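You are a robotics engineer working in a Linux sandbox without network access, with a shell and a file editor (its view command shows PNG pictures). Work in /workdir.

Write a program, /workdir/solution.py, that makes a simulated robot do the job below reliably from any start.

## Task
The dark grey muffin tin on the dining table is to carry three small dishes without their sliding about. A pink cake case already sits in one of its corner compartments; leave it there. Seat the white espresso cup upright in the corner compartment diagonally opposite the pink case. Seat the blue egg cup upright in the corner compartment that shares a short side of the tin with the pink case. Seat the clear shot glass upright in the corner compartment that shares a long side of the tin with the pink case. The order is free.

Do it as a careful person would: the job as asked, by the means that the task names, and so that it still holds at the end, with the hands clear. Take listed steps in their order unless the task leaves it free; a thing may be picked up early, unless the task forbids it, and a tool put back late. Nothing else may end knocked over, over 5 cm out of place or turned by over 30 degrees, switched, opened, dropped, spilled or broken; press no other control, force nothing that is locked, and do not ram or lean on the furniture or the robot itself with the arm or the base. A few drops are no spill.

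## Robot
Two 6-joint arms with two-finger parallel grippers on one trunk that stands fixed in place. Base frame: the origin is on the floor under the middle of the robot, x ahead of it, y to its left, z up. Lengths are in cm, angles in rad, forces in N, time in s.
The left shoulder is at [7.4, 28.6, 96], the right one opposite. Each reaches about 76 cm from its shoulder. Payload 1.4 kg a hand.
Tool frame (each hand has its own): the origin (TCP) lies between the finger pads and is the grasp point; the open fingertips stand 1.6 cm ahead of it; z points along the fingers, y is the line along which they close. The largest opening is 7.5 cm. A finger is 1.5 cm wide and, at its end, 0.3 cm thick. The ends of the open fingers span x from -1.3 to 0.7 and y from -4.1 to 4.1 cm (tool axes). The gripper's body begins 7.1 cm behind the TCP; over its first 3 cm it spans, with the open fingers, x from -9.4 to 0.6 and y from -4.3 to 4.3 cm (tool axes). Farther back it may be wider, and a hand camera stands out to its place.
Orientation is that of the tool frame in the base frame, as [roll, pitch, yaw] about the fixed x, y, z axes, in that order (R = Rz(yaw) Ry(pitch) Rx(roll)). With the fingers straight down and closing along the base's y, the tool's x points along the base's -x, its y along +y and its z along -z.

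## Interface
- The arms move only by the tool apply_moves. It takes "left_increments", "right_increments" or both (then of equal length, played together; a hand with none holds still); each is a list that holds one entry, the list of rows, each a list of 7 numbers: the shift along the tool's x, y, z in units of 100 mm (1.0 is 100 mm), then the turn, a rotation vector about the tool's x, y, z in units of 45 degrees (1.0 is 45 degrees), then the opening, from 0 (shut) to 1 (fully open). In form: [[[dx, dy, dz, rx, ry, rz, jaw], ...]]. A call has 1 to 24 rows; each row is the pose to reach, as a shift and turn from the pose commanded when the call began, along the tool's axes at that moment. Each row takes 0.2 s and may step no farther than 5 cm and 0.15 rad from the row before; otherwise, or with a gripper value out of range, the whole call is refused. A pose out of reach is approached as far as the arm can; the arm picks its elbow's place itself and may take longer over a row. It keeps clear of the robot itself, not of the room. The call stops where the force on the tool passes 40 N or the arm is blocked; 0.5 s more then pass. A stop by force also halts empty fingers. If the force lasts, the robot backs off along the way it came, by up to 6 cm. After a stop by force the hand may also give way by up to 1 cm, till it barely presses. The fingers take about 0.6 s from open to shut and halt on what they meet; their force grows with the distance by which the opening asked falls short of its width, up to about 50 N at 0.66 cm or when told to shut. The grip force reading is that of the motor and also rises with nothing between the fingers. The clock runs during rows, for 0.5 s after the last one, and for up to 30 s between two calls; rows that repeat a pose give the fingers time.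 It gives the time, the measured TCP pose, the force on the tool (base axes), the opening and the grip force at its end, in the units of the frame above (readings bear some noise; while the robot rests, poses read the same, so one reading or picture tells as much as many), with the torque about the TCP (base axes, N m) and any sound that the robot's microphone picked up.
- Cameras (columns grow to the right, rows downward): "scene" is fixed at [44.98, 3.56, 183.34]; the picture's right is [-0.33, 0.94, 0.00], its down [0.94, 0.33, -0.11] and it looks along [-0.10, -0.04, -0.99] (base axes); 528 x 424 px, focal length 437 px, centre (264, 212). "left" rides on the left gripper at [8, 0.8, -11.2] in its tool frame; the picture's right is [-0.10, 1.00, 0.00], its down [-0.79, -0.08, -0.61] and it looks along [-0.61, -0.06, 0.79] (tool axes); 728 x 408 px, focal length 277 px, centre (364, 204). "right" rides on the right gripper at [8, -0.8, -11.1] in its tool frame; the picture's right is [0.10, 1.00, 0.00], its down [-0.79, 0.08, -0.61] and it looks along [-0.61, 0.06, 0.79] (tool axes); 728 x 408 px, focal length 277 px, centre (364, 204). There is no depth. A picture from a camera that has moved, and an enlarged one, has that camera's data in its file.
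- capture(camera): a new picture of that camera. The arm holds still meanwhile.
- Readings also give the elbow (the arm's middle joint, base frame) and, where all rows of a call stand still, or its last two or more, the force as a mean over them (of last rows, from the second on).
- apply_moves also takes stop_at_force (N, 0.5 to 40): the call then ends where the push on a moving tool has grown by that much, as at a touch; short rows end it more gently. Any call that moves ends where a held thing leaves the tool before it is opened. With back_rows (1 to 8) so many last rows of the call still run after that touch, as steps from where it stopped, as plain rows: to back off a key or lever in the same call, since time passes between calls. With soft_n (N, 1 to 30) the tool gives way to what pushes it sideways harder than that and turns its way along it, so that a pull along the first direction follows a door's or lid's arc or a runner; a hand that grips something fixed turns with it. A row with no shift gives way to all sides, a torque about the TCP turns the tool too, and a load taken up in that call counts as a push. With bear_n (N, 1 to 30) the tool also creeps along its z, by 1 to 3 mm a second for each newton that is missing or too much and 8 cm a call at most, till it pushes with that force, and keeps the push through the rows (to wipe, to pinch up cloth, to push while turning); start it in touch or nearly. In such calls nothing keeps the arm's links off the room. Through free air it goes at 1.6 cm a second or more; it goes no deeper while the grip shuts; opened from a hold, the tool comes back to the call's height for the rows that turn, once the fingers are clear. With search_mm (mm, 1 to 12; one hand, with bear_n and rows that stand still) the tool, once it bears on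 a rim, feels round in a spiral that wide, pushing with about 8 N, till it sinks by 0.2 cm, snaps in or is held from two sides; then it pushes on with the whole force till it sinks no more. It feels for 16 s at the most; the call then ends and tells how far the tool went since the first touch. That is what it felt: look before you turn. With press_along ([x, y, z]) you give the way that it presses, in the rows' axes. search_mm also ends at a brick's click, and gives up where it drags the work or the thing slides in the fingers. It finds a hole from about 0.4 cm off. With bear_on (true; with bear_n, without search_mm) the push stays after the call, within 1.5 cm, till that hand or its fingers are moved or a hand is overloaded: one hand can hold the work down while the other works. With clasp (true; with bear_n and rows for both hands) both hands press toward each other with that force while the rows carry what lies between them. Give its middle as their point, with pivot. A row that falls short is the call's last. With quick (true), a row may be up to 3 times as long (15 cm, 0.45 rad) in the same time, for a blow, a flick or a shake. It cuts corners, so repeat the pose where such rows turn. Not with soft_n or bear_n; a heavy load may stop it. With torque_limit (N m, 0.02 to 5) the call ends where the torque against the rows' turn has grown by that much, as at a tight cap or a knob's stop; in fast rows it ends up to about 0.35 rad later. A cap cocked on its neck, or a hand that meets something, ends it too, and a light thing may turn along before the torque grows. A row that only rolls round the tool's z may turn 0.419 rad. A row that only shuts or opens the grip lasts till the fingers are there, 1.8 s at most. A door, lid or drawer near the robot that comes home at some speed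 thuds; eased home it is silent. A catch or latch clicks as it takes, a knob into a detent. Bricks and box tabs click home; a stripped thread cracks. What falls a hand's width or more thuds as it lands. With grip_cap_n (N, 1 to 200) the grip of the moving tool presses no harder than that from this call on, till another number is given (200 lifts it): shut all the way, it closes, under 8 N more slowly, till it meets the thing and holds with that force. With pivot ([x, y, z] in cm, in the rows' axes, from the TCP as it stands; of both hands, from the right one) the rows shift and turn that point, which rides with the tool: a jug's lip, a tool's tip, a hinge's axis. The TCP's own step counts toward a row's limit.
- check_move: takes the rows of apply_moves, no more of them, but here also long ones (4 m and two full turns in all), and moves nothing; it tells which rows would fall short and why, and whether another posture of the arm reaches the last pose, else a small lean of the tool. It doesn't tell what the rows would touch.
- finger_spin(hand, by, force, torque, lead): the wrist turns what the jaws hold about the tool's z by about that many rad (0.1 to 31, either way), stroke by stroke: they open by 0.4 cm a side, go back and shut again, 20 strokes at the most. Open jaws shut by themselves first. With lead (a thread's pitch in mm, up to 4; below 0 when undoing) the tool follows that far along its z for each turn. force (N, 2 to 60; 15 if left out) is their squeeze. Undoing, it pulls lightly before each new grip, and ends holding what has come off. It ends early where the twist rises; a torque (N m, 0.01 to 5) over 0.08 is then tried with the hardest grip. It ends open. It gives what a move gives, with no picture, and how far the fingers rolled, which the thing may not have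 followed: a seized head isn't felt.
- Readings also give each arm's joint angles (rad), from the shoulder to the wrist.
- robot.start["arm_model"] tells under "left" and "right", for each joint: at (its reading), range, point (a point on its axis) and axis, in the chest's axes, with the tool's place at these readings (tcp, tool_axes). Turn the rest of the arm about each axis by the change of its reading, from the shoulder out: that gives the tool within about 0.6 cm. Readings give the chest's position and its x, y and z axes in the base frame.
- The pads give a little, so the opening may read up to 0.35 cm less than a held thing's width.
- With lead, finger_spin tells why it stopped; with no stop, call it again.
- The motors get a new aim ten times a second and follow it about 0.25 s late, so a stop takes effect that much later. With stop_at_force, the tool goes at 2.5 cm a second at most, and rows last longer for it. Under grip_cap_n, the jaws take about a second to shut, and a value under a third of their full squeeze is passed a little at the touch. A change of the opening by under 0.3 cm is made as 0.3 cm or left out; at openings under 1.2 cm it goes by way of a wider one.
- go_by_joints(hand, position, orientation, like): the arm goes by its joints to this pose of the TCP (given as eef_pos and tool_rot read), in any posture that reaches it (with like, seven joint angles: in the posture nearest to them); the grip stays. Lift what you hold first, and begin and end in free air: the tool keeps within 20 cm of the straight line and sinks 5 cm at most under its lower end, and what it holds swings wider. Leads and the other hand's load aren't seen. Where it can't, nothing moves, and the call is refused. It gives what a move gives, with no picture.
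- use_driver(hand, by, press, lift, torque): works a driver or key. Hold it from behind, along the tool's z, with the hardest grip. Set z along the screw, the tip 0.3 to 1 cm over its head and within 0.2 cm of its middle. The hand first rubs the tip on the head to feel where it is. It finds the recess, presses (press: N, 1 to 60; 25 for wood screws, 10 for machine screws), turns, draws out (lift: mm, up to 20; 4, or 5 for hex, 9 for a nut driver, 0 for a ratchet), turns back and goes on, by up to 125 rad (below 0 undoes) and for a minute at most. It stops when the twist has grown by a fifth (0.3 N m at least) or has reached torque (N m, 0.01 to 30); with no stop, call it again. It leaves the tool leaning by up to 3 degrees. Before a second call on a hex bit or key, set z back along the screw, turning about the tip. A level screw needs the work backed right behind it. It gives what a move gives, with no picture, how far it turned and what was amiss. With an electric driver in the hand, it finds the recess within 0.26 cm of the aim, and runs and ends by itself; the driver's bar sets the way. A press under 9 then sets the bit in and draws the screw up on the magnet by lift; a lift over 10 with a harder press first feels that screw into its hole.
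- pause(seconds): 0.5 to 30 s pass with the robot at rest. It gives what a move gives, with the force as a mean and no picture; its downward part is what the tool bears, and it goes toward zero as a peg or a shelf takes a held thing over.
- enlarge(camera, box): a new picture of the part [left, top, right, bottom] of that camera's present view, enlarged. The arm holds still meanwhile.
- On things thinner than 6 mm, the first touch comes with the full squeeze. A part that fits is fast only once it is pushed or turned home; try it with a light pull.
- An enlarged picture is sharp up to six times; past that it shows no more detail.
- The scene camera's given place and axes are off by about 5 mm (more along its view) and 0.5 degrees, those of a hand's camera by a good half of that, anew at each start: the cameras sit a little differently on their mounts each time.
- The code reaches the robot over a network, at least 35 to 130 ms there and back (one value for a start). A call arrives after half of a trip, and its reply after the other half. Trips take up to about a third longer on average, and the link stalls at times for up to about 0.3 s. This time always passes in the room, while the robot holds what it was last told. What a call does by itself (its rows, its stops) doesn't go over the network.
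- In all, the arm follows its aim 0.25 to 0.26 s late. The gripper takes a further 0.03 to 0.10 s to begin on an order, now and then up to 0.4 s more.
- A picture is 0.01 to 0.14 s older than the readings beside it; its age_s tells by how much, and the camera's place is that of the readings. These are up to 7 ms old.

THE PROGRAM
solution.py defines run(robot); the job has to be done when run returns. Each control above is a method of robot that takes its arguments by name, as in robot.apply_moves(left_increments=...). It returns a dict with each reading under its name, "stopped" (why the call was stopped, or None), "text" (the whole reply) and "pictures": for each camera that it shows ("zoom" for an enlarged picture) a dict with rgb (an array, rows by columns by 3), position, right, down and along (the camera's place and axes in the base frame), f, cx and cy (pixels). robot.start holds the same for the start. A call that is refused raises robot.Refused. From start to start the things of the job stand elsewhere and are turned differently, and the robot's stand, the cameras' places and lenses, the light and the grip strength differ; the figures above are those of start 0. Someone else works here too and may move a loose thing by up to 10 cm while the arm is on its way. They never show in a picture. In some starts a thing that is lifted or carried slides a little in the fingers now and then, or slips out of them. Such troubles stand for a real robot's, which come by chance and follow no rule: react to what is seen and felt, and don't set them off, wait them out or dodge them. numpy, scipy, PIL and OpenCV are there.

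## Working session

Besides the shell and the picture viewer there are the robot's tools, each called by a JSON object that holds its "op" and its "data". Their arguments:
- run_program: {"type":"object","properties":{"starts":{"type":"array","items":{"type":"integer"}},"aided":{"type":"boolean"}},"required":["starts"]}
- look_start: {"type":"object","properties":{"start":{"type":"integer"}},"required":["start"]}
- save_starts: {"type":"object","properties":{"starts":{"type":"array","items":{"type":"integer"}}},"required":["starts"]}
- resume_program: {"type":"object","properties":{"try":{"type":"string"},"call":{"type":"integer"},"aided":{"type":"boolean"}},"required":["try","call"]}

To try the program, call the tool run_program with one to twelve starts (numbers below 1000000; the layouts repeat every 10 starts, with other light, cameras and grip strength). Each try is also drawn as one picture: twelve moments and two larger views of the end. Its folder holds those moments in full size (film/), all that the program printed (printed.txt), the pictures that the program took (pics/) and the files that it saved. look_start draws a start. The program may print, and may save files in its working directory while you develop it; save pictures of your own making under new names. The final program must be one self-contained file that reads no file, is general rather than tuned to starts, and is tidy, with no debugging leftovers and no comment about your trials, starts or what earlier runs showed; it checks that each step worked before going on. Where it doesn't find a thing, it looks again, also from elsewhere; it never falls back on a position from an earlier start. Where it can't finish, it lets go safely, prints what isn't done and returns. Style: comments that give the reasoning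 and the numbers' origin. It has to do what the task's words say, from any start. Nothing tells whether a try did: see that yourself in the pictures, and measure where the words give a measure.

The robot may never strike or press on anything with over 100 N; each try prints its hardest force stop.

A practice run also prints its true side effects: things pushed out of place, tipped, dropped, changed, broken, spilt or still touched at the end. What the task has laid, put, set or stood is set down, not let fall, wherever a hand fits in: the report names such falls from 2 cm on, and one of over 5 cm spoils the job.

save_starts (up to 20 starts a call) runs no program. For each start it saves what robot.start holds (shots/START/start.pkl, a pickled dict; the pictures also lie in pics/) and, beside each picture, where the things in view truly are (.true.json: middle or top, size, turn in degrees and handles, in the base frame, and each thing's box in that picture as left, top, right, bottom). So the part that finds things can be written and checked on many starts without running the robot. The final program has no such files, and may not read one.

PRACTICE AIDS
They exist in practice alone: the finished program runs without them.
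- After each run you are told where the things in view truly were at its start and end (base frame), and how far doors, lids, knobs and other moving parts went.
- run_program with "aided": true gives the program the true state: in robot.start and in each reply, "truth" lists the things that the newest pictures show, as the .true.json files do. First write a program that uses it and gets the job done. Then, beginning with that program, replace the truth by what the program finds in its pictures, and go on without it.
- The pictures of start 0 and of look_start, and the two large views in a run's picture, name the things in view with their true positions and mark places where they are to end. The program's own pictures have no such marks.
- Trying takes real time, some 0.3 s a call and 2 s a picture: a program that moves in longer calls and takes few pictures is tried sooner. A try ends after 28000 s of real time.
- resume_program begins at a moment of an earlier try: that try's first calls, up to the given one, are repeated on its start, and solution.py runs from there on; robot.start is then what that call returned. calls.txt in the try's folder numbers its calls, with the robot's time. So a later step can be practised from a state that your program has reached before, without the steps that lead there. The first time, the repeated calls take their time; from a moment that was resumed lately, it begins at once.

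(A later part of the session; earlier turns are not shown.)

View /workdir/v/scenes0.png

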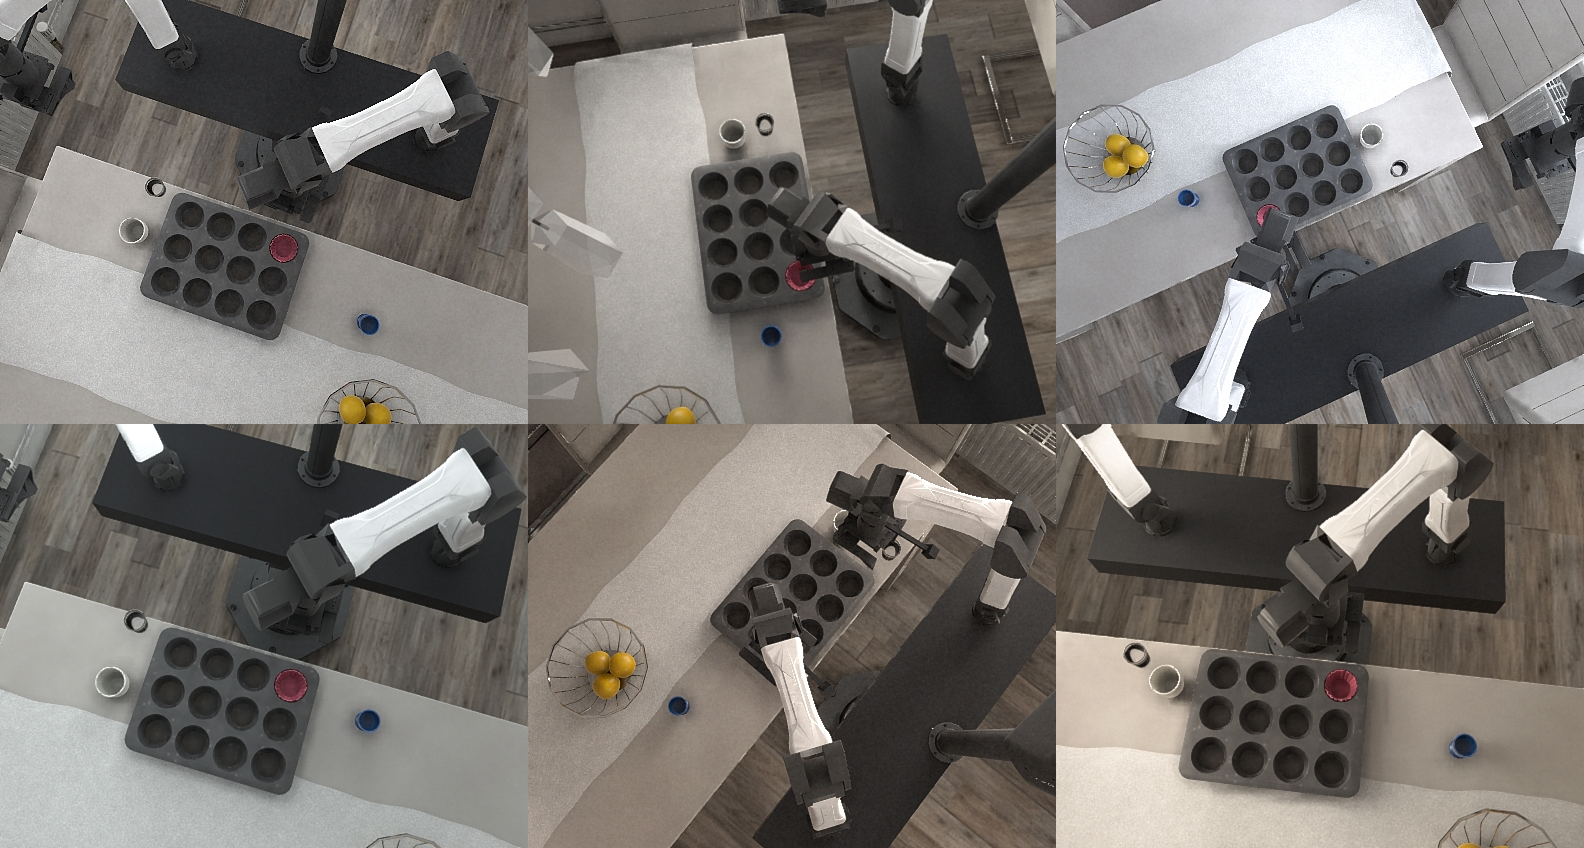

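View /workdir/v/scenes1.png

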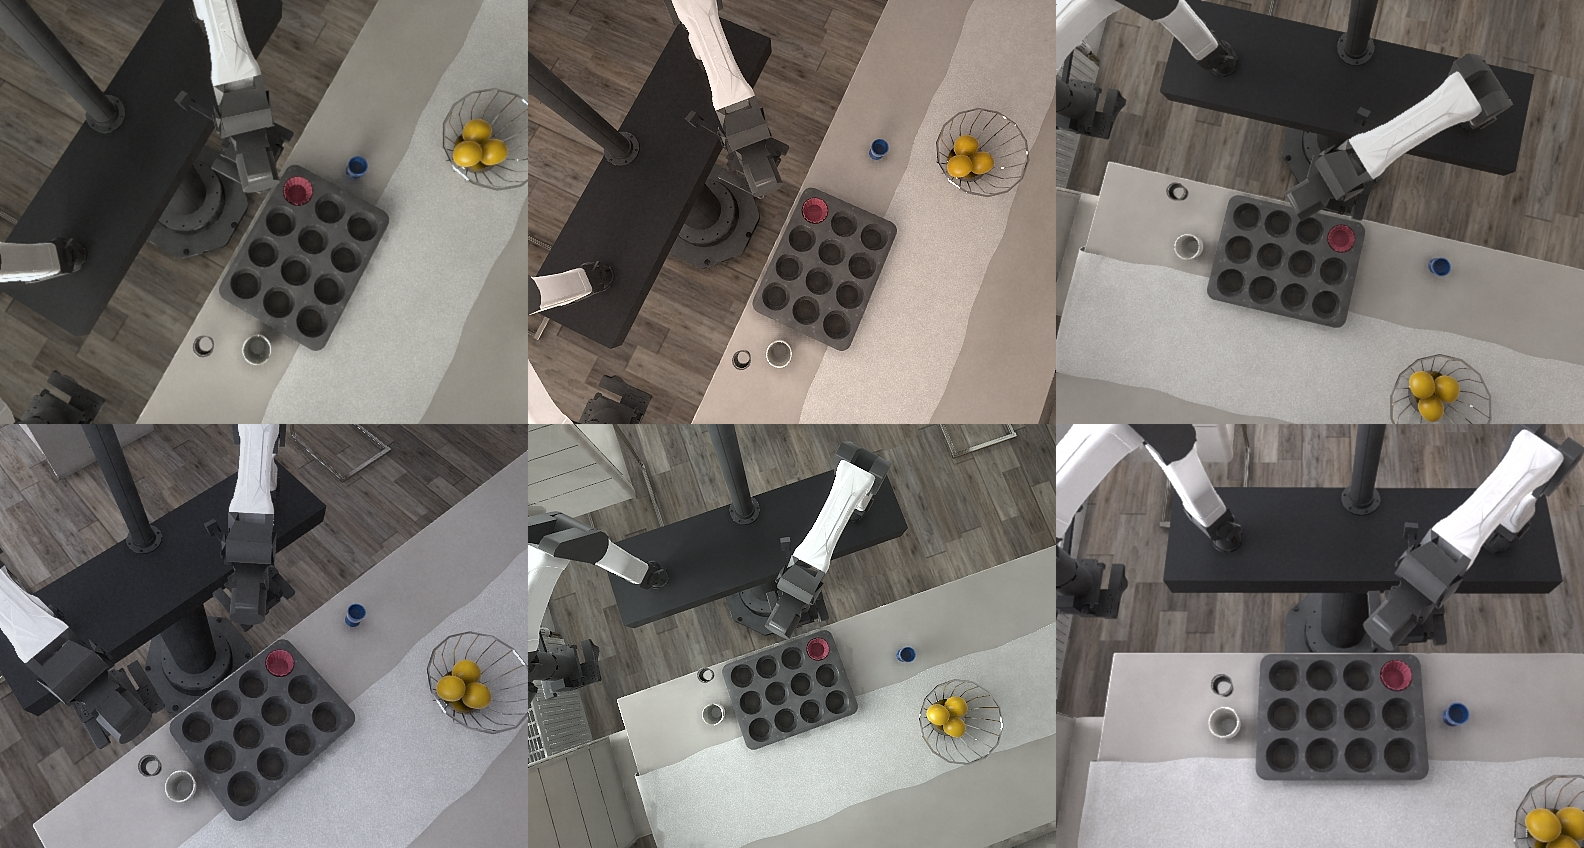

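View /workdir/v/scenes2.png

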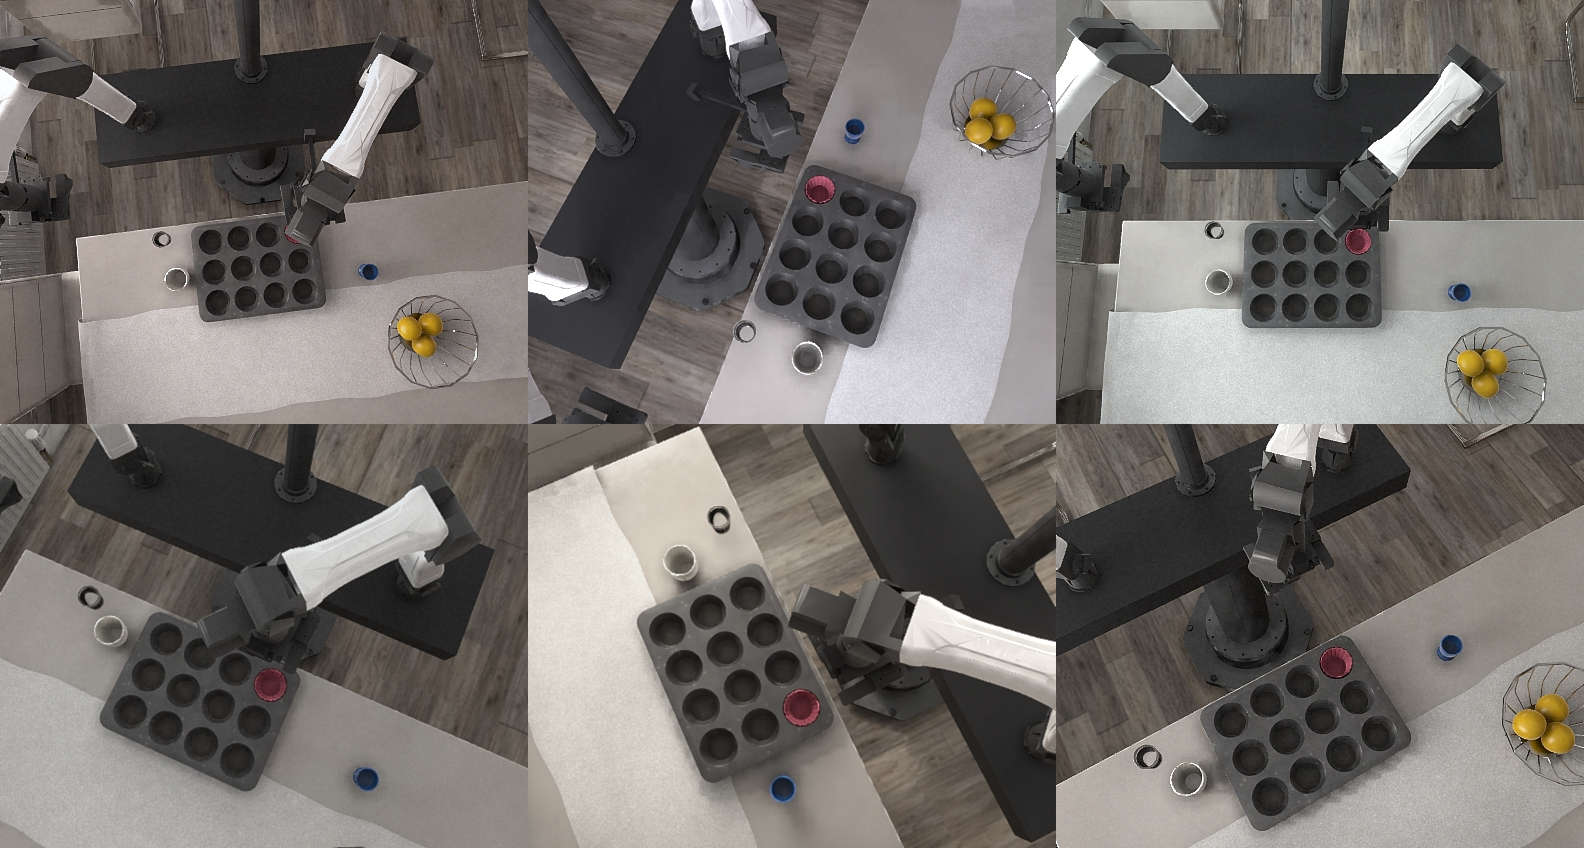

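```bash
cd /workdir; python3 -c "
import json,pickle,numpy as np
for s in range(20):
    d=json.load(open(f'shots/{s}/pics/000_scene.true.json'))['things']
    st=pickle.load(open(f'shots/{s}/start.pkl','rb'))
    g={t['name']:t for t in d if 'centre' in t}
    print(s,' '.join(f\"{n[:3]}{g[n]['centre'][:2]}\" for n in ['muffin tin','espresso cup','shot glass','egg cup'] if n in g), g['muffin tin']['foot_top_z'], 'L',st['left_eef_pos'],st['left_tool_rot'],'R',st['right_eef_pos'],st['right_tool_rot'])
    p=st['pictures']; print('     cam',p['scene']['position'],p['scene']['f'],p['left']['f'],p['right']['f'],p['left']['rgb'].shape, st['chest position'])
"
```

```text
0 muf[49.0, -5.0] esp[48.4, -28.3] sho[36.9, -27.0] egg[51.1, 31.4] [76.0, 79.5] L [26.78, 4.68, 97.2] [3.129, -0.004, 3.136] R [23.21, -49.81, 97.06] [-3.129, -0.005, 3.138]
     cam [ 44.98   3.56 183.34] 437.1 276.9 276.9 (408, 728, 3) [-0.01, 0.0, 96.01]
1 muf[44.0, -5.0] esp[46.0, -29.0] sho[38.1, -30.1] egg[44.1, 19.1] [76.0, 79.5] L [26.98, 4.44, 97.25] [-3.14, 0.007, 3.137] R [21.8, -51.01, 97.4] [-3.124, 0.007, -3.141]
     cam [ 38.89  25.76 208.53] 582.5 276.9 276.9 (408, 728, 3) [0.0, 0.0, 95.99]
2 muf[49.0, -5.0] esp[49.5, -27.2] sho[38.2, -30.4] egg[54.2, 25.1] [76.0, 79.5] L [26.37, 7.33, 97.18] [3.136, 0.005, 3.138] R [22.62, -49.89, 102.64] [-3.131, -0.006, 3.138]
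     cam [ 29.41  -3.17 181.06] 374.2 276.9 276.9 (408, 728, 3) [0.01, 0.01, 96.0]
3 muf[49.0, -5.0] esp[50.4, -28.3] sho[36.9, -27.9] egg[43.2, 24.0] [76.0, 79.5] L [26.73, 5.01, 97.22] [3.131, -0.004, 3.136] R [22.49, -50.02, 102.01] [-3.127, -0.003, 3.138]
     cam [ 52.37   4.15 181.38] 491.5 276.9 276.9 (408, 728, 3) [0.0, 0.0, 96.0]
4 muf[44.0, -5.0] esp[46.0, -28.2] sho[32.9, -30.1] egg[48.7, 32.4] [76.0, 79.5] L [32.23, 9.1, 97.17] [3.138, 0.007, 3.141] R [32.93, -21.68, 97.2] [3.133, 0.004, -3.142]
     cam [ 22.86  20.5  212.46] 559.7 276.9 276.9 (408, 728, 3) [0.01, -0.01, 96.0]
5 muf[44.0, 0.0] esp[39.0, -23.0] sho[34.2, -30.4] egg[45.1, 36.9] [76.0, 79.5] L [26.35, 7.09, 97.28] [-3.131, 0.002, 3.141] R [24.12, -48.09, 102.24] [-3.129, -0.004, 3.14]
     cam [ 62.24  10.11 179.05] 511.8 276.9 276.9 (408, 728, 3) [-0.01, 0.01, 96.01]
6 muf[49.0, -5.0] esp[49.7, -27.9] sho[39.4, -33.0] egg[49.8, 18.5] [76.0, 79.5] L [27.05, 4.19, 97.24] [-3.14, 0.008, 3.14] R [22.07, -50.8, 97.08] [-3.135, -0.003, 3.14]
     cam [ 45.59 -15.58 179.11] 446.5 276.9 276.9 (408, 728, 3) [0.01, -0.0, 96.0]
7 muf[54.0, -5.0] esp[52.1, -28.9] sho[44.5, -34.0] egg[54.4, 29.4] [76.0, 79.5] L [26.43, 6.5, 97.24] [-3.131, 0.0, 3.138] R [22.88, -49.89, 97.05] [-3.137, -0.007, -3.14]
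     cam [ 48.07 -13.48 183.48] 407.5 276.9 276.9 (408, 728, 3) [0.01, 0.0, 96.0]
8 muf[49.0, -5.0] esp[51.0, -29.0] sho[38.5, -35.2] egg[42.0, 32.2] [76.0, 79.5] L [27.28, 2.89, 97.27] [-3.138, 0.009, 3.138] R [22.55, -50.42, 97.09] [-3.136, -0.011, 3.142]
     cam [ 43.49   2.03 186.97] 431.3 276.9 276.9 (408, 728, 3) [0.0, 0.0, 95.98]
9 muf[49.0, -5.0] esp[48.8, -26.9] sho[41.2, -29.7] egg[42.7, 30.1] [76.0, 79.5] L [27.04, 4.76, 97.25] [-3.136, 0.01, 3.138] R [30.58, -24.86, 97.14] [3.132, 0.002, -3.142]
     cam [ 63.61 -17.87 172.36] 412.9 276.9 276.9 (408, 728, 3) [0.0, -0.01, 96.01]
10 muf[49.0, -5.0] esp[48.4, -28.3] sho[36.9, -27.0] egg[51.1, 31.4] [76.0, 79.5] L [26.74, 4.87, 97.19] [3.129, -0.003, 3.137] R [23.09, -49.47, 99.2] [-3.131, -0.006, 3.138]
     cam [ 44.16  -3.18 183.81] 351.6 276.9 276.9 (408, 728, 3) [-0.01, -0.01, 95.99]
11 muf[44.0, -5.0] esp[46.0, -29.0] sho[38.1, -30.1] egg[44.1, 19.1] [76.0, 79.5] L [26.98, 4.32, 97.25] [-3.141, 0.007, 3.137] R [21.83, -51.0, 97.12] [-3.133, -0.002, 3.141]
     cam [ 60.77 -10.52 175.19] 458.1 276.9 276.9 (408, 728, 3) [0.01, -0.01, 96.0]
12 muf[49.0, -5.0] esp[49.5, -27.2] sho[38.2, -30.4] egg[54.2, 25.1] [76.0, 79.5] L [31.96, 9.02, 97.25] [-3.134, -0.003, 3.134] R [22.76, -50.31, 97.12] [-3.131, -0.002, 3.138]
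     cam [ 43.21  -2.75 180.5 ] 363.7 276.9 276.9 (408, 728, 3) [0.02, 0.0, 96.01]
13 muf[49.0, -5.0] esp[50.4, -28.3] sho[36.9, -27.9] egg[43.2, 24.0] [76.0, 79.5] L [26.78, 4.88, 97.31] [3.133, -0.001, 3.138] R [22.6, -50.48, 101.45] [-3.128, -0.004, 3.138]
     cam [ 49.11 -33.49 180.39] 484.9 276.9 276.9 (408, 728, 3) [-0.0, -0.0, 96.01]
14 muf[44.0, -5.0] esp[46.0, -28.2] sho[32.9, -30.1] egg[48.7, 32.4] [76.0, 79.5] L [26.93, 4.81, 97.24] [-3.14, 0.009, 3.138] R [22.81, -50.23, 97.1] [-3.129, -0.003, 3.138]
     cam [ 48.46  -2.95 182.71] 405.0 276.9 276.9 (408, 728, 3) [0.0, 0.01, 96.02]
15 muf[44.0, 0.0] esp[39.0, -23.0] sho[34.2, -30.4] egg[45.1, 36.9] [76.0, 79.5] L [25.92, 8.98, 101.06] [-3.14, 0.009, 3.141] R [24.36, -48.3, 97.05] [-3.133, -0.002, 3.14]
     cam [ 46.4   15.08 182.34] 494.0 276.9 276.9 (408, 728, 3) [0.0, 0.0, 96.01]
16 muf[49.0, -5.0] esp[49.7, -27.9] sho[39.4, -33.0] egg[49.8, 18.5] [76.0, 79.5] L [27.08, 4.02, 97.26] [-3.14, 0.009, 3.14] R [22.01, -50.62, 97.11] [-3.133, -0.005, 3.14]
     cam [ 44.67  10.96 175.65] 515.0 276.9 276.9 (408, 728, 3) [-0.0, -0.0, 96.01]
17 muf[54.0, -5.0] esp[52.1, -28.9] sho[44.5, -34.0] egg[54.4, 29.4] [76.0, 79.5] L [26.97, 4.95, 97.21] [-3.14, 0.009, 3.138] R [23.01, -49.75, 101.44] [-3.128, 0.002, -3.14]
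     cam [ 71.   -13.53 179.44] 510.5 276.9 276.9 (408, 728, 3) [-0.0, -0.01, 96.0]
18 muf[49.0, -5.0] esp[51.0, -29.0] sho[38.5, -35.2] egg[42.0, 32.2] [76.0, 79.5] L [32.11, 8.89, 97.31] [-3.131, 0.003, 3.136] R [22.61, -50.06, 101.11] [-3.127, 0.002, -3.141]
     cam [ 43.98  -4.64 187.13] 386.0 276.9 276.9 (408, 728, 3) [0.0, 0.01, 96.01]
19 muf[49.0, -5.0] esp[48.8, -26.9] sho[41.2, -29.7] egg[42.7, 30.1] [76.0, 79.5] L [26.46, 7.02, 99.5] [-3.138, 0.0, 3.138] R [22.55, -49.42, 101.76] [-3.124, 0.0, 3.138]
     cam [ 37.29   2.99 185.46] 336.7 276.9 276.9 (408, 728, 3) [-0.01, -0.02, 95.98]
```

{"op": "look_start", "data": {"start": 5}}

```text
time: 0.0
left_eef_pos: [26.35, 7.09, 97.28]
left_tool_rot: [-3.131, 0.002, 3.141]
left_force: [0.8, 0.0, -0.4]
left_moment: [0.0, 0.0, -0.02]
left_finger_gap: 7.5
left_grip_force: 0.0
left_joint angles: [0.744, 0.241, 0.0, 1.583, 1.309, 1.566, 0.744]
left_elbow: [12.09, 24.4, 121.62]
right_eef_pos: [24.12, -48.09, 102.24]
right_tool_rot: [-3.129, -0.004, 3.14]
right_force: [-1.1, -0.4, 0.0]
right_moment: [-0.01, -0.02, -0.02]
right_finger_gap: 7.5
right_grip_force: 0.0
right_joint angles: [-0.67, 0.072, 0.0, 1.583, 1.482, 1.581, -0.668]
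right_elbow: [9.0, -32.4, 122.3]
chest position: [-0.01, 0.01, 96.01]
chest axes: [[1.0, -0.0002, 0.0], [0.0002, 1.0, 0.0], [0.0, 0.0, 1.0]]
pictures: runs/002_start5/pics/000_scene.png, runs/002_start5/pics/000_right.png, runs/002_start5/pics/000_left.png
```

```bash
cd /workdir; python3 -c "
from PIL import Image
W=Image.new('RGB',(728*2,408*3))
for i,(s,c) in enumerate([(4,'left'),(4,'right'),(9,'left'),(9,'right'),(5,'left'),(5,'right')]):
    W.paste(Image.open(f'shots/{s}/pics/000_{c}.png'),(728*(i%2),408*(i//2)))
W.save('v/hands.png')
"
```

```text
(no output)
```

View /workdir/v/hands.png

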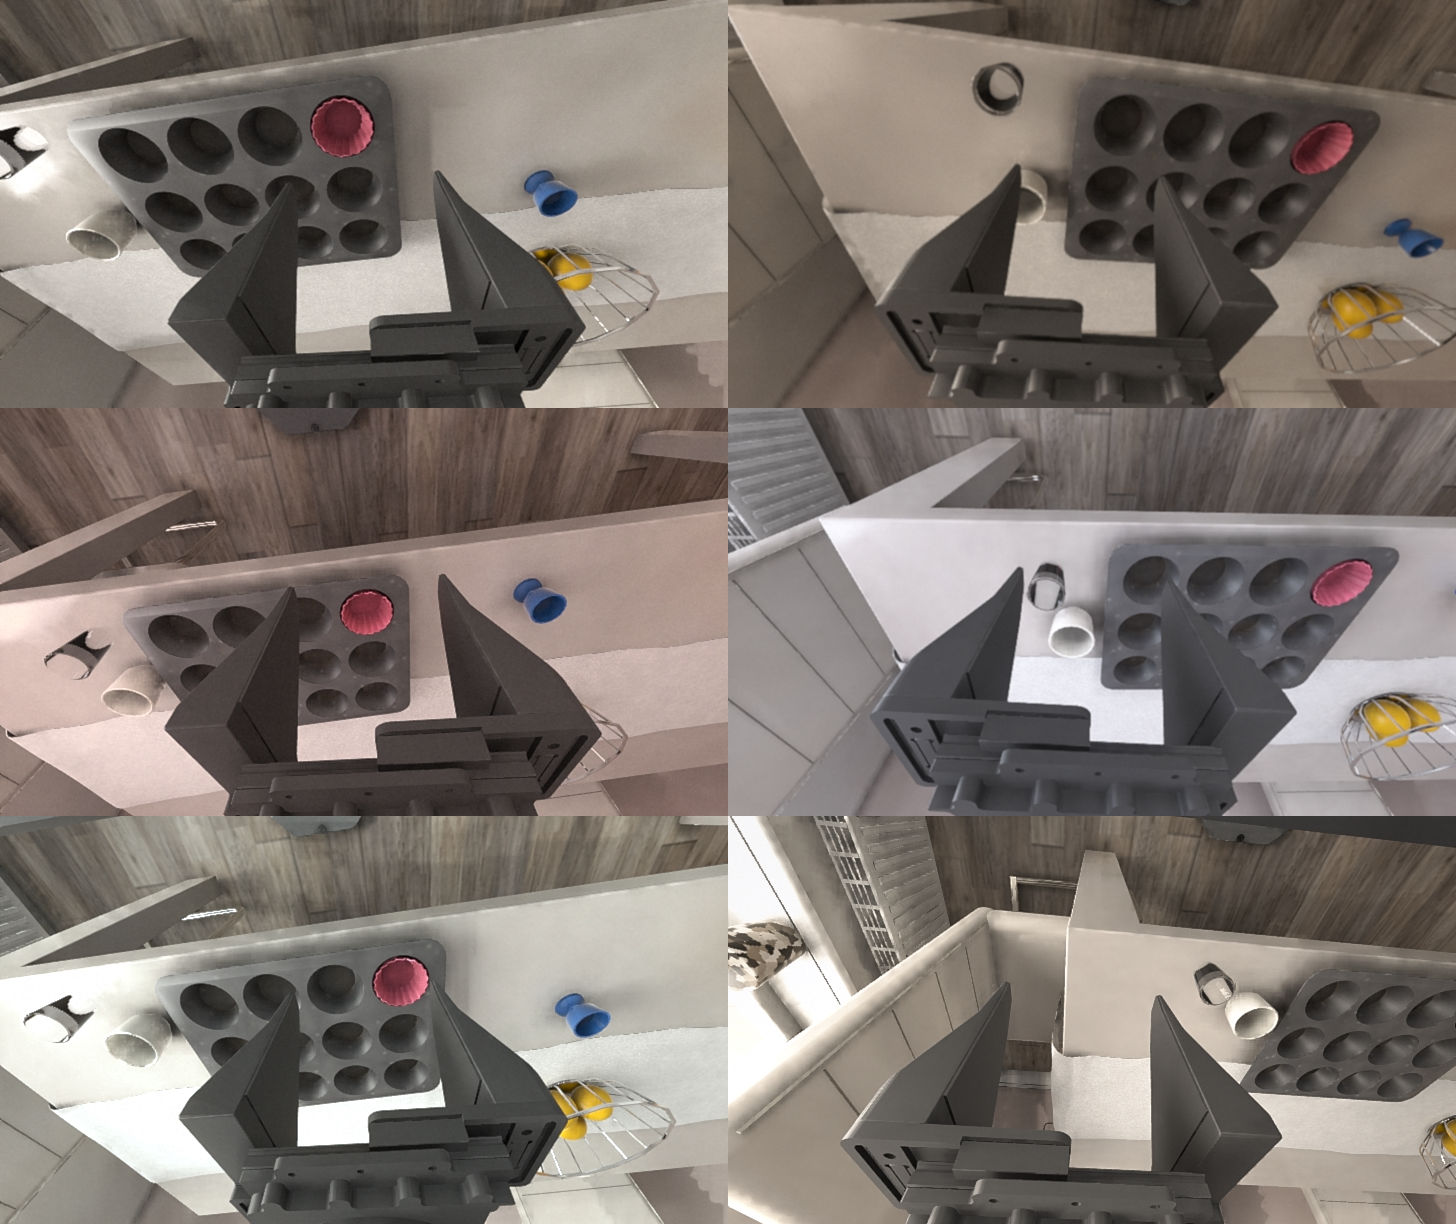

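```bash
cd /workdir; mkdir -p dev; cat > dev/kin.py <<'EOF'
import numpy as np, pickle
from scipy.spatial.transform import Rotation as Rot
from scipy.optimize import least_squares
def fk(m,q,chest=np.array([0,0,96.])):
    p=np.array(m['tcp'],float); R=np.array(m['tool_axes'],float).T
    for i in reversed(range(7)):
        ax=np.array(m['axis'][i],float)
        if not ax.any(): continue
        r=Rot.from_rotvec(ax/np.linalg.norm(ax)*(q[i]-m['at'][i])).as_matrix()
        pt=np.array(m['point'][i]); p=pt+r@(p-pt); R=r@R
    return p+chest,R
def toolR(yaw,tilt):
    return Rot.from_euler('z',yaw).as_matrix()@Rot.from_euler('y',-tilt).as_matrix()@np.diag([-1.,1,-1])
def ik(m,p,R):
    lo,hi=np.array(m['range']).T; idx=[0,1,3,4,5,6]
    def f(x):
        q=np.zeros(7); q[idx]=x
        pp,RR=fk(m,q); return np.r_[pp-p,30*Rot.from_matrix(RR@R.T).as_rotvec()]
    s=least_squares(f,np.array(m['at'])[idx],bounds=(lo[idx],hi[idx]))
    return s.x,np.linalg.norm(s.fun)
if __name__=='__main__':
    st=pickle.load(open('shots/0/start.pkl','rb')); m=st['arm_model']['right']
    print(toolR(0,0.3)[:,2])
    for r in [22,27,32,40,45,50,53,58,62]:
        for z in [81,88,95]:
            out=[]
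            for t in [0,10,20,30,40]:
                q,e=ik(m,np.array([6+r,-30,z]),toolR(0,np.radians(t)))
                out.append(f"{t}:[{q[1]:.2f} {q[2]:.2f} {q[3]:.2f}]{'' if e<.05 else ' X%.1f'%e}")
            print(r,z,' '.join(out))
EOF
python3 dev/kin.py
```

```text
[ 0.29552021  0.         -0.95533649]
22 81 0:[0.21 2.33 0.60] 10:[0.06 2.49 0.42] 20:[-0.10 2.66 0.23] 30:[-0.24 2.82 0.03] 40:[-0.36 2.99 -0.19]
22 88 0:[0.05 2.18 0.91] 10:[-0.12 2.33 0.76] 20:[-0.29 2.48 0.61] 30:[-0.47 2.63 0.46] 40:[-0.66 2.78 0.32]
22 95 0:[-0.02 1.97 1.20] 10:[-0.19 2.10 1.06] 20:[-0.36 2.23 0.92] 30:[-0.53 2.37 0.78] 40:[-0.71 2.51 0.64]
27 81 0:[0.37 2.11 0.67] 10:[0.23 2.29 0.45] 20:[0.09 2.47 0.23] 30:[-0.02 2.65 -0.01] 40:[-0.09 2.82 -0.29]
27 88 0:[0.23 1.97 0.94] 10:[0.07 2.14 0.75] 20:[-0.08 2.31 0.56] 30:[-0.23 2.48 0.37] 40:[-0.37 2.65 0.17]
27 95 0:[0.17 1.76 1.21] 10:[0.00 1.92 1.04] 20:[-0.16 2.09 0.86] 30:[-0.32 2.25 0.69] 40:[-0.48 2.41 0.50]
32 81 0:[0.53 1.86 0.75] 10:[0.38 2.06 0.52] 20:[0.26 2.26 0.27] 30:[0.16 2.45 0.01] 40:[0.10 2.63 -0.29]
32 88 0:[0.41 1.73 1.00] 10:[0.25 1.93 0.79] 20:[0.11 2.12 0.57] 30:[-0.03 2.31 0.34] 40:[-0.14 2.49 0.10]
32 95 0:[0.36 1.52 1.26] 10:[0.19 1.72 1.06] 20:[0.03 1.91 0.85] 30:[-0.12 2.10 0.64] 40:[-0.26 2.28 0.42]
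40 81 0:[0.80 1.39 0.95] 10:[0.64 1.65 0.67] 20:[0.51 1.89 0.40] 30:[0.41 2.10 0.11] 40:[0.34 2.30 -0.20]
40 88 0:[0.72 1.24 1.18] 10:[0.55 1.51 0.91] 20:[0.39 1.75 0.65] 30:[0.26 1.98 0.38] 40:[0.16 2.18 0.10]
40 95 0:[0.72 0.97 1.46] 10:[0.51 1.28 1.17] 20:[0.34 1.54 0.91] 30:[0.19 1.78 0.65] 40:[0.06 2.00 0.39]
45 81 0:[1.03 0.97 1.15] 10:[0.83 1.33 0.81] 20:[0.67 1.61 0.51] 30:[0.56 1.85 0.20] 40:[0.49 2.07 -0.11]
45 88 0:[1.00 0.74 1.40] 10:[0.76 1.17 1.05] 20:[0.58 1.47 0.74] 30:[0.44 1.73 0.45] 40:[0.33 1.96 0.15]
45 95 0:[0.91 0.65 1.54] X1.9 10:[0.77 0.87 1.33] 20:[0.55 1.24 1.00] 30:[0.38 1.54 0.71] 40:[0.24 1.79 0.42]
50 81 0:[1.40 0.24 1.48] X1.2 10:[1.07 0.87 1.03] 20:[0.86 1.28 0.65] 30:[0.72 1.57 0.32] 40:[0.63 1.81 -0.01]
50 88 0:[1.22 0.33 1.54] X2.6 10:[1.08 0.58 1.31] 20:[0.79 1.11 0.89] 30:[0.62 1.45 0.55] 40:[0.50 1.71 0.23]
50 95 0:[1.03 0.47 1.54] X4.9 10:[1.07 0.33 1.54] X1.6 20:[0.81 0.80 1.18] 30:[0.58 1.23 0.81] 40:[0.43 1.53 0.48]
53 81 0:[1.40 0.24 1.43] X3.6 10:[1.39 0.24 1.33] X0.3 20:[1.00 1.02 0.78] 30:[0.83 1.37 0.41] 40:[0.73 1.64 0.07]
53 88 0:[1.27 0.24 1.53] X4.9 10:[1.26 0.24 1.44] X1.7 20:[0.97 0.80 1.02] 30:[0.75 1.24 0.63] 40:[0.61 1.54 0.29]
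53 95 0:[1.09 0.37 1.54] X7.0 10:[1.13 0.24 1.52] X3.7 20:[1.11 0.24 1.43] X0.5 30:[0.73 0.98 0.90] 40:[0.55 1.35 0.54]
58 81 0:[1.41 0.24 1.34] X7.4 10:[1.40 0.24 1.24] X4.1 20:[1.40 0.24 1.14] X0.8 30:[1.06 0.94 0.61] 40:[0.91 1.31 0.22]
58 88 0:[1.29 0.24 1.44] X8.7 10:[1.27 0.24 1.34] X5.4 20:[1.27 0.24 1.24] X2.1 30:[1.03 0.73 0.86] 40:[0.81 1.19 0.44]
58 95 0:[1.17 0.24 1.52] X10.5 10:[1.15 0.24 1.42] X7.3 20:[1.14 0.24 1.32] X4.1 30:[1.14 0.24 1.22] X0.8 40:[0.79 0.95 0.70]
62 81 0:[1.41 0.24 1.27] X10.5 10:[1.41 0.24 1.17] X7.2 20:[1.41 0.24 1.06] X3.9 30:[1.42 0.24 0.95] X0.6 40:[1.09 0.96 0.39]
62 88 0:[1.30 0.24 1.36] X11.7 10:[1.29 0.24 1.26] X8.4 20:[1.29 0.24 1.16] X5.1 30:[1.29 0.24 1.05] X1.8 40:[1.04 0.78 0.62]
62 95 0:[1.19 0.24 1.44] X13.5 10:[1.18 0.24 1.34] X10.2 20:[1.17 0.24 1.24] X6.9 30:[1.17 0.24 1.13] X3.6 40:[1.17 0.24 1.03] X0.3
```

```bash
cd /workdir; cat > dev/base0.py <<'EOF'
import numpy as np, pickle, time
from scipy.spatial.transform import Rotation as Rot
LOG=[]
def toolR(yaw,tilt):
    return Rot.from_euler('z',yaw).as_matrix()@Rot.from_euler('y',-tilt).as_matrix()@np.diag([-1.,1,-1])
class Arm:
    def __init__(s,robot,side):
        s.robot,s.side=robot,side; s.read(robot.start); s.cp,s.cR=s.p.copy(),s.R.copy(); s.jaw=1.0
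        s.base=np.array([6,30 if side=='left' else -30.])
    def read(s,r):
        s.r=r; s.p=np.array(r[s.side+'_eef_pos'],float); s.R=Rot.from_euler('xyz',r[s.side+'_tool_rot']).as_matrix()
    def go(s,p,R,jaw=None,speed=3.0,tag='',hold=0,**kw):
        if jaw is not None: s.jaw=jaw
        d=s.cR.T@(np.array(p)-s.cp); w=Rot.from_matrix(s.cR.T@R).as_rotvec()
        n=int(np.ceil(max(np.linalg.norm(d)/speed,np.linalg.norm(w)/0.11,1)))
        rows=[list(d*(k/n)/10)+list(w*(k/n)/(np.pi/4))+[s.jaw] for k in range(1,n+1)]
        rows+= [rows[-1]]*hold
        t=time.time()
        r=s.robot.apply_moves(**{s.side+'_increments':[rows]},**kw)
        s.cp,s.cR=np.array(p,float),R; s.read(r)
        print(tag,'t',r['time'],'cmd',np.round(s.cp,2),'err',np.round(s.p-s.cp,2),'rot',np.round(np.degrees(Rot.from_matrix(s.R@R.T).as_rotvec()),1),'F',r[s.side+'_force'],'gap',r[s.side+'_finger_gap'],r[s.side+'_grip_force'],r['stopped'],list(r['pictures']),'%.1fs'%(time.time()-t))
        LOG.append((tag,s.side,r)); return r
    def cap(s,tag,cam=None):
        t=time.time(); r=s.robot.capture(camera=cam or s.side); LOG.append((tag,s.side,r)); print('cap',tag,list(r['pictures']),'%.1fs'%(time.time()-t)); return r
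    def zoom(s,tag,box,cam=None):
        t=time.time(); r=s.robot.enlarge(camera=cam or s.side,box=box); LOG.append((tag,s.side,r)); z=r['pictures']['zoom']; print('zoom',tag,z['rgb'].shape,z['f'],z['cx'],z['cy'],'%.1fs'%(time.time()-t)); return r
    def yaw(s,p): return np.arctan2(p[1]-s.base[1],p[0]-s.base[0])
def save(): pickle.dump(LOG,open('log.pkl','wb'))
EOF
cat dev/base0.py > solution.py; cat >> solution.py <<'EOF'
def run(robot):
    T={t['name']:t for t in robot.start['truth'] if 'centre' in t}
    L,Rr=Arm(robot,'left'),Arm(robot,'right')
    try:
        r=L.go([25,42,100],toolR(0.5,0.2),tag='Lpark'); print(r['text']); print(r.keys())
        r=L.cap('scene','scene'); print(r['text'])
        L.zoom('scenezoom',[110,160,320,350],'scene')
        for name,A,tilt,top in [('espresso cup',Rr,25,81.5),('shot glass',Rr,15,81.5),('egg cup',L,30,80.8)]:
            c=np.array(T[name]['centre']); c[2]=top
            R=toolR(A.yaw(c),np.radians(tilt))
            A.go(c+[0,0,12],R,tag=name+' h12'); A.cap(name+' h12')
            A.go(c+[0,0,7],R,tag=name+' h7'); A.cap(name+' h7')
            A.go(c+[0,0,4],R,tag=name+' h4'); A.cap(name+' h4')
            A.zoom(name+' z',[264,100,464,280])
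            A.go(c+[0,0,10],R,tag=name+' up')
    finally: save()
EOF
```

```text
(no output)
```

{"op": "run_program", "data": {"starts": [0], "aided": true}}

```text
start 0: the program ran to its end; ended at 19 s after 27 calls; force stops 0; side effects: none; picture: runs/003_start0/film.png
truly, at the start (base frame, cm): espresso cup middle [48.4, -28.3, 78.8], turned -71.0 degrees; muffin tin top [57.3, -17.0, 76.5], turned -90.0 degrees; egg cup middle [51.1, 31.4, 78.4], turned -68.0 degrees; muffin tin top [57.3, 7.0, 76.5], turned -90.0 degrees; shot glass middle [36.9, -27.0, 78.8], turned 161.0 degrees; muffin tin top [40.7, -17.0, 76.4], turned -90.0 degrees; cake case middle [40.7, 7.0, 78.1], turned -90.0 degrees; muffin tin middle [49.0, -5.0, 77.7], turned -90.0 degrees
truly, at the end (base frame, cm): espresso cup middle [48.4, -28.3, 78.8], turned -71.0 degrees; muffin tin top [57.3, -17.0, 76.5], turned -90.0 degrees; egg cup middle [51.1, 31.4, 78.4], turned -68.0 degrees; muffin tin top [57.3, 7.0, 76.5], turned -90.0 degrees; shot glass middle [36.9, -27.0, 78.8], turned 161.0 degrees; muffin tin top [40.7, -17.0, 76.4], turned -90.0 degrees; lemon middle [70.5, 33.5, 79.8], turned -93.0 degrees; lemon middle [70.3, 39.5, 79.7], turned -86.0 degrees; wire fruit basket middle [73.0, 37.0, 81.1], turned -90.0 degrees; lemon middle [75.4, 36.7, 79.9], turned -90.0 degrees; table runner middle [73.0, 22.8, 75.0], its own corners [[57.6, 120.8, 76.1], [57.8, -58.2, 58.0], [87.4, -58.3, 56.3], [87.5, 119.7, 76.1]], 96% lying open; muffin tin middle [49.0, -5.0, 77.7], turned -90.0 degrees; cake case middle [40.7, 7.0, 78.1], turned -90.0 degrees
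'left_tool_rot', 'left_force', 'left_moment', 'left_finger_gap', 'left_grip_force', 'left_joint angles', 'left_elbow', 'right_eef_pos', 'right_tool_rot', 'right_force', 'right_moment', 'right_finger_gap', 'right_grip_force', 'right_joint angles', 'right_elbow', "left joints allow a turn about the tool's z of", 'chest position', 'chest axes', 'truth', 'pictures'])
cap scene ['scene'] 0.8s
taken
zoom scenezoom (424, 528, 3) 975.4 373.3 116.0 0.8s
espresso cup h12 t 6.2 cmd [ 48.4 -28.3  93.5] err [-0.36 -0.1   0.07] rot [0.4 0.5 0.1] F [-9.0, -0.9, -1.6] gap 7.49 0.1 None [] 6.3s
cap espresso cup h12 ['right'] 0.8s
espresso cup h7 t 7.2 cmd [ 48.4 -28.3  88.5] err [ 0.2  -0.01  0.64] rot [ 0.4 -0.4  0.1] F [1.2, -0.4, 2.4] gap 7.49 0.0 None [] 2.0s
cap espresso cup h7 ['right'] 0.7s
espresso cup h4 t 8.2 cmd [ 48.4 -28.3  85.5] err [0.19 0.01 0.69] rot [ 0.5 -0.4  0.1] F [-0.2, -1.1, 2.5] gap 7.49 0.1 None [] 1.9s
cap espresso cup h4 ['right'] 0.9s
zoom espresso cup z (408, 728, 3) 627.6 364.0 235.7 0.6s
espresso cup up t 9.5 cmd [ 48.4 -28.3  91.5] err [-0.07 -0.06 -0.66] rot [0.4 0.9 0. ] F [-0.9, 0.6, -1.2] gap 7.49 0.1 None [] 3.0s
shot glass h12 t 10.9 cmd [ 36.9 -27.   93.5] err [ 0.27  0.   -0.18] rot [ 0.1 -0.2 -0. ] F [-0.5, -1.9, -0.3] gap 7.49 0.0 None [] 3.1s
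cap shot glass h12 ['right'] 0.9s
shot glass h7 t 11.9 cmd [ 36.9 -27.   88.5] err [0.14 0.08 0.47] rot [ 0.2 -0.4 -0. ] F [-0.2, -0.4, 2.3] gap 7.49 0.0 None [] 2.3s
cap shot glass h7 ['right'] 1.3s
shot glass h4 t 12.7 cmd [ 36.9 -27.   85.5] err [0.16 0.14 0.41] rot [ 0.2 -0.3 -0. ] F [0.0, -1.4, 2.5] gap 7.49 0.2 None [] 1.5s
cap shot glass h4 ['right'] 1.1s
zoom shot glass z (408, 728, 3) 627.6 364.0 235.7 0.9s
shot glass up t 13.8 cmd [ 36.9 -27.   91.5] err [-0.25  0.07 -0.35] rot [ 0.1  0.7 -0. ] F [-0.3, -0.8, -3.5] gap 7.49 0.0 None [] 2.0s
egg cup h12 t 16.3 cmd [51.1 31.4 92.8] err [-0.29 -0.02 -0.19] rot [-0.4  0.6  0.5] F [-6.7, -0.1, -1.9] gap 7.49 0.1 None [] 5.9s
cap egg cup h12 ['left'] 1.0s
egg cup h7 t 17.3 cmd [51.1 31.4 87.8] err [0.19 0.   0.58] rot [-0.3 -0.6  0.4] F [-0.6, 0.4, 2.5] gap 7.49 0.2 None [] 2.2s
cap egg cup h7 ['left'] 0.8s
egg cup h4 t 18.1 cmd [51.1 31.4 84.8] err [0.07 0.03 0.52] rot [-0.3 -0.4  0.4] F [4.3, 0.5, 1.7] gap 7.49 0.0 None [] 1.7s
cap egg cup h4 ['left'] 0.9s
zoom egg cup z (408, 728, 3) 627.6 364.0 235.7 0.9s
egg cup up t 19.2 cmd [51.1 31.4 90.8] err [ 0.05  0.01 -0.64] rot [-0.3  0.6  0.3] F [-3.4, 0.2, -2.1] gap 7.49 0.1 None [] 2.0s
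```

```bash
cd /workdir; ls runs/003_start0 runs/003_start0/pics | head -60; head -c 2500 runs/003_start0/printed.txt; cat > dev/mont.py <<'EOF'
import sys,pickle,numpy as np
from PIL import Image, ImageDraw
def mont(ims,cols,out,labels=None,scale=1):
    w=max(i.shape[1] for i in ims); h=max(i.shape[0] for i in ims)
    W=Image.new('RGB',(w*cols,h*((len(ims)+cols-1)//cols)))
    for k,i in enumerate(ims):
        im=Image.fromarray(np.ascontiguousarray(i))
        if labels: ImageDraw.Draw(im).text((3,3),str(labels[k]),fill=(255,255,0))
        W.paste(im,(w*(k%cols),h*(k//cols)))
    if scale!=1: W=W.resize((int(W.width*scale),int(W.height*scale)),Image.LANCZOS)
    W.save(out)
EOF
python3 -c "
import sys; sys.path.insert(0,'dev')
from mont import *
L=pickle.load(open('runs/003_start0/log.pkl','rb'))
P=[(t,p) for t,s,r in L for p in r['pictures'].values()]
sel=[x for x in P if x[0].endswith('h7') or x[0].endswith(' z')]
mont([p['rgb'] for t,p in sel],2,'v/a.png',[t for t,p in sel])
mont([p['rgb'] for t,p in P[:2]],2,'v/b.png')
"
```

```text
runs/003_start0:
calls.txt
film
film.png
log.pkl
pics
printed.txt
solution.py

runs/003_start0/pics:
000_left.json
000_left.png
000_right.json
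000_right.png
000_scene.json
000_scene.png
002_scene.json
002_scene.png
003_zoom.json
003_zoom.png
005_right.json
005_right.png
007_right.json
007_right.png
010_right.json
010_right.png
011_zoom.json
011_zoom.png
014_right.json
014_right.png
016_right.json
016_right.png
018_right.json
018_right.png
019_zoom.json
019_zoom.png
023_left.json
023_left.png
025_left.json
025_left.png
027_left.json
027_left.png
028_zoom.json
028_zoom.png
Lpark t 3.2 cmd [ 25.  42. 100.] err [-0.41 -0.26 -0.22] rot [-0.1  0.3  0.4] F [-3.2, -3.2, -4.4] gap 7.49 0.1 None [] 6.2s
time: 3.2
left_eef_pos: [24.59, 41.74, 99.78]
left_tool_rot: [3.14, 0.194, -2.635]
left_force: [-3.2, -3.2, -4.4]
left_moment: [0.04, 0.02, 0.11]
left_finger_gap: 7.49
left_grip_force: 0.1
left_joint angles: [-0.56, -0.206, 0.0, 1.923, 1.232, 1.562, -0.052]
left_elbow: [3.09, 28.2, 121.81]
right_eef_pos: [23.22, -49.81, 97.06]
right_tool_rot: [-3.129, -0.005, 3.138]
right_force: [0.1, -1.6, 1.1]
right_moment: [-0.05, 0.03, -0.02]
right_finger_gap: 7.49
right_grip_force: 0.0
right_joint angles: [-0.735, 0.079, 0.0, 1.782, 1.278, 1.583, -0.731]
right_elbow: [9.01, -32.7, 122.29]
left joints allow a turn about the tool's z of: [2.094, -2.269]
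chest position: [-0.01, 0.0, 96.01]
chest axes: [[1.0, 0.0, 0.0], [0.0, 1.0, 0.0], [0.0, 0.0, 1.0]]
dict_keys(['stopped', 'text', 'time', 'left_eef_pos', 'left_tool_rot', 'left_force', 'left_moment', 'left_finger_gap', 'left_grip_force', 'left_joint angles', 'left_elbow', 'right_eef_pos', 'right_tool_rot', 'right_force', 'right_moment', 'right_finger_gap', 'right_grip_force', 'right_joint angles', 'right_elbow', "left joints allow a turn about the tool's z of", 'chest position', 'chest axes', 'truth', 'pictures'])
cap scene ['scene'] 0.8s
taken
zoom scenezoom (424, 528, 3) 975.4 373.3 116.0 0.8s
espresso cup h12 t 6.2 cmd [ 48.4 -28.3  93.5] err [-0.36 -0.1   0.07] rot [0.4 0.5 0.1] F [-9.0, -0.9, -1.6] gap 7.49 0.1 None [] 6.3s
cap espresso cup h12 ['right'] 0.8s
espresso cup h7 t 7.2 cmd [ 48.4 -28.3  88.5] err [ 0.2  -0.01  0.64] rot [ 0.4 -0.4  0.1] F [1.2, -0.4, 2.4] gap 7.49 0.0 None [] 2.0s
cap espresso cup h7 ['right'] 0.7s
espresso cup h4 t 8.2 cmd [ 48.4 -28.3  85.5] err [0.19 0.01 0.69] rot [ 0.5 -0.4  0.1] F [-0.2, -1.1, 2.5] gap 7.49 0.1 None [] 1.9s
cap espresso cup h4 ['right'] 0.9s
zoom espresso cup z (408, 728, 3) 627.6 364.0 235.7 0.6s
espresso cup up t 9.5 cmd [ 48.4 -28.3  91.5] err [-0.07 -0.06 -0.66] rot [0.4 0.9 0. ] F [-0.9, 0.6, -1.2] gap 7.49 0.1 None [] 3.0s
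shot glass h12 t 10.9 cmd [ 36.9 -27.   93.5] err [ 0.27  0.   -0.18] rot [ 0.1 -0.2 -0. ] F [-0.5, -1.9, -0.3] gap 7.49 0.0 None [] 3.1s
cap shot glass h12 ['right'] 0.9s
shot glass h7 t 11.9 cmd [ 36.9 -27.   88.5] err [0.14 0.08 0.47] rot [ 0.2 -0.4 -0. ] F [-0.2, -0.4, 2.3] gap 7.49 0.0 None [] 2.3s
cap shot glass h7 ['right'] 1.3s
shot glass h4 t 12.7 cmd [ 36.9 -27.   85.5] err [0.16 0.14 0.41] rot [ 0.2 -0.3 -0
```

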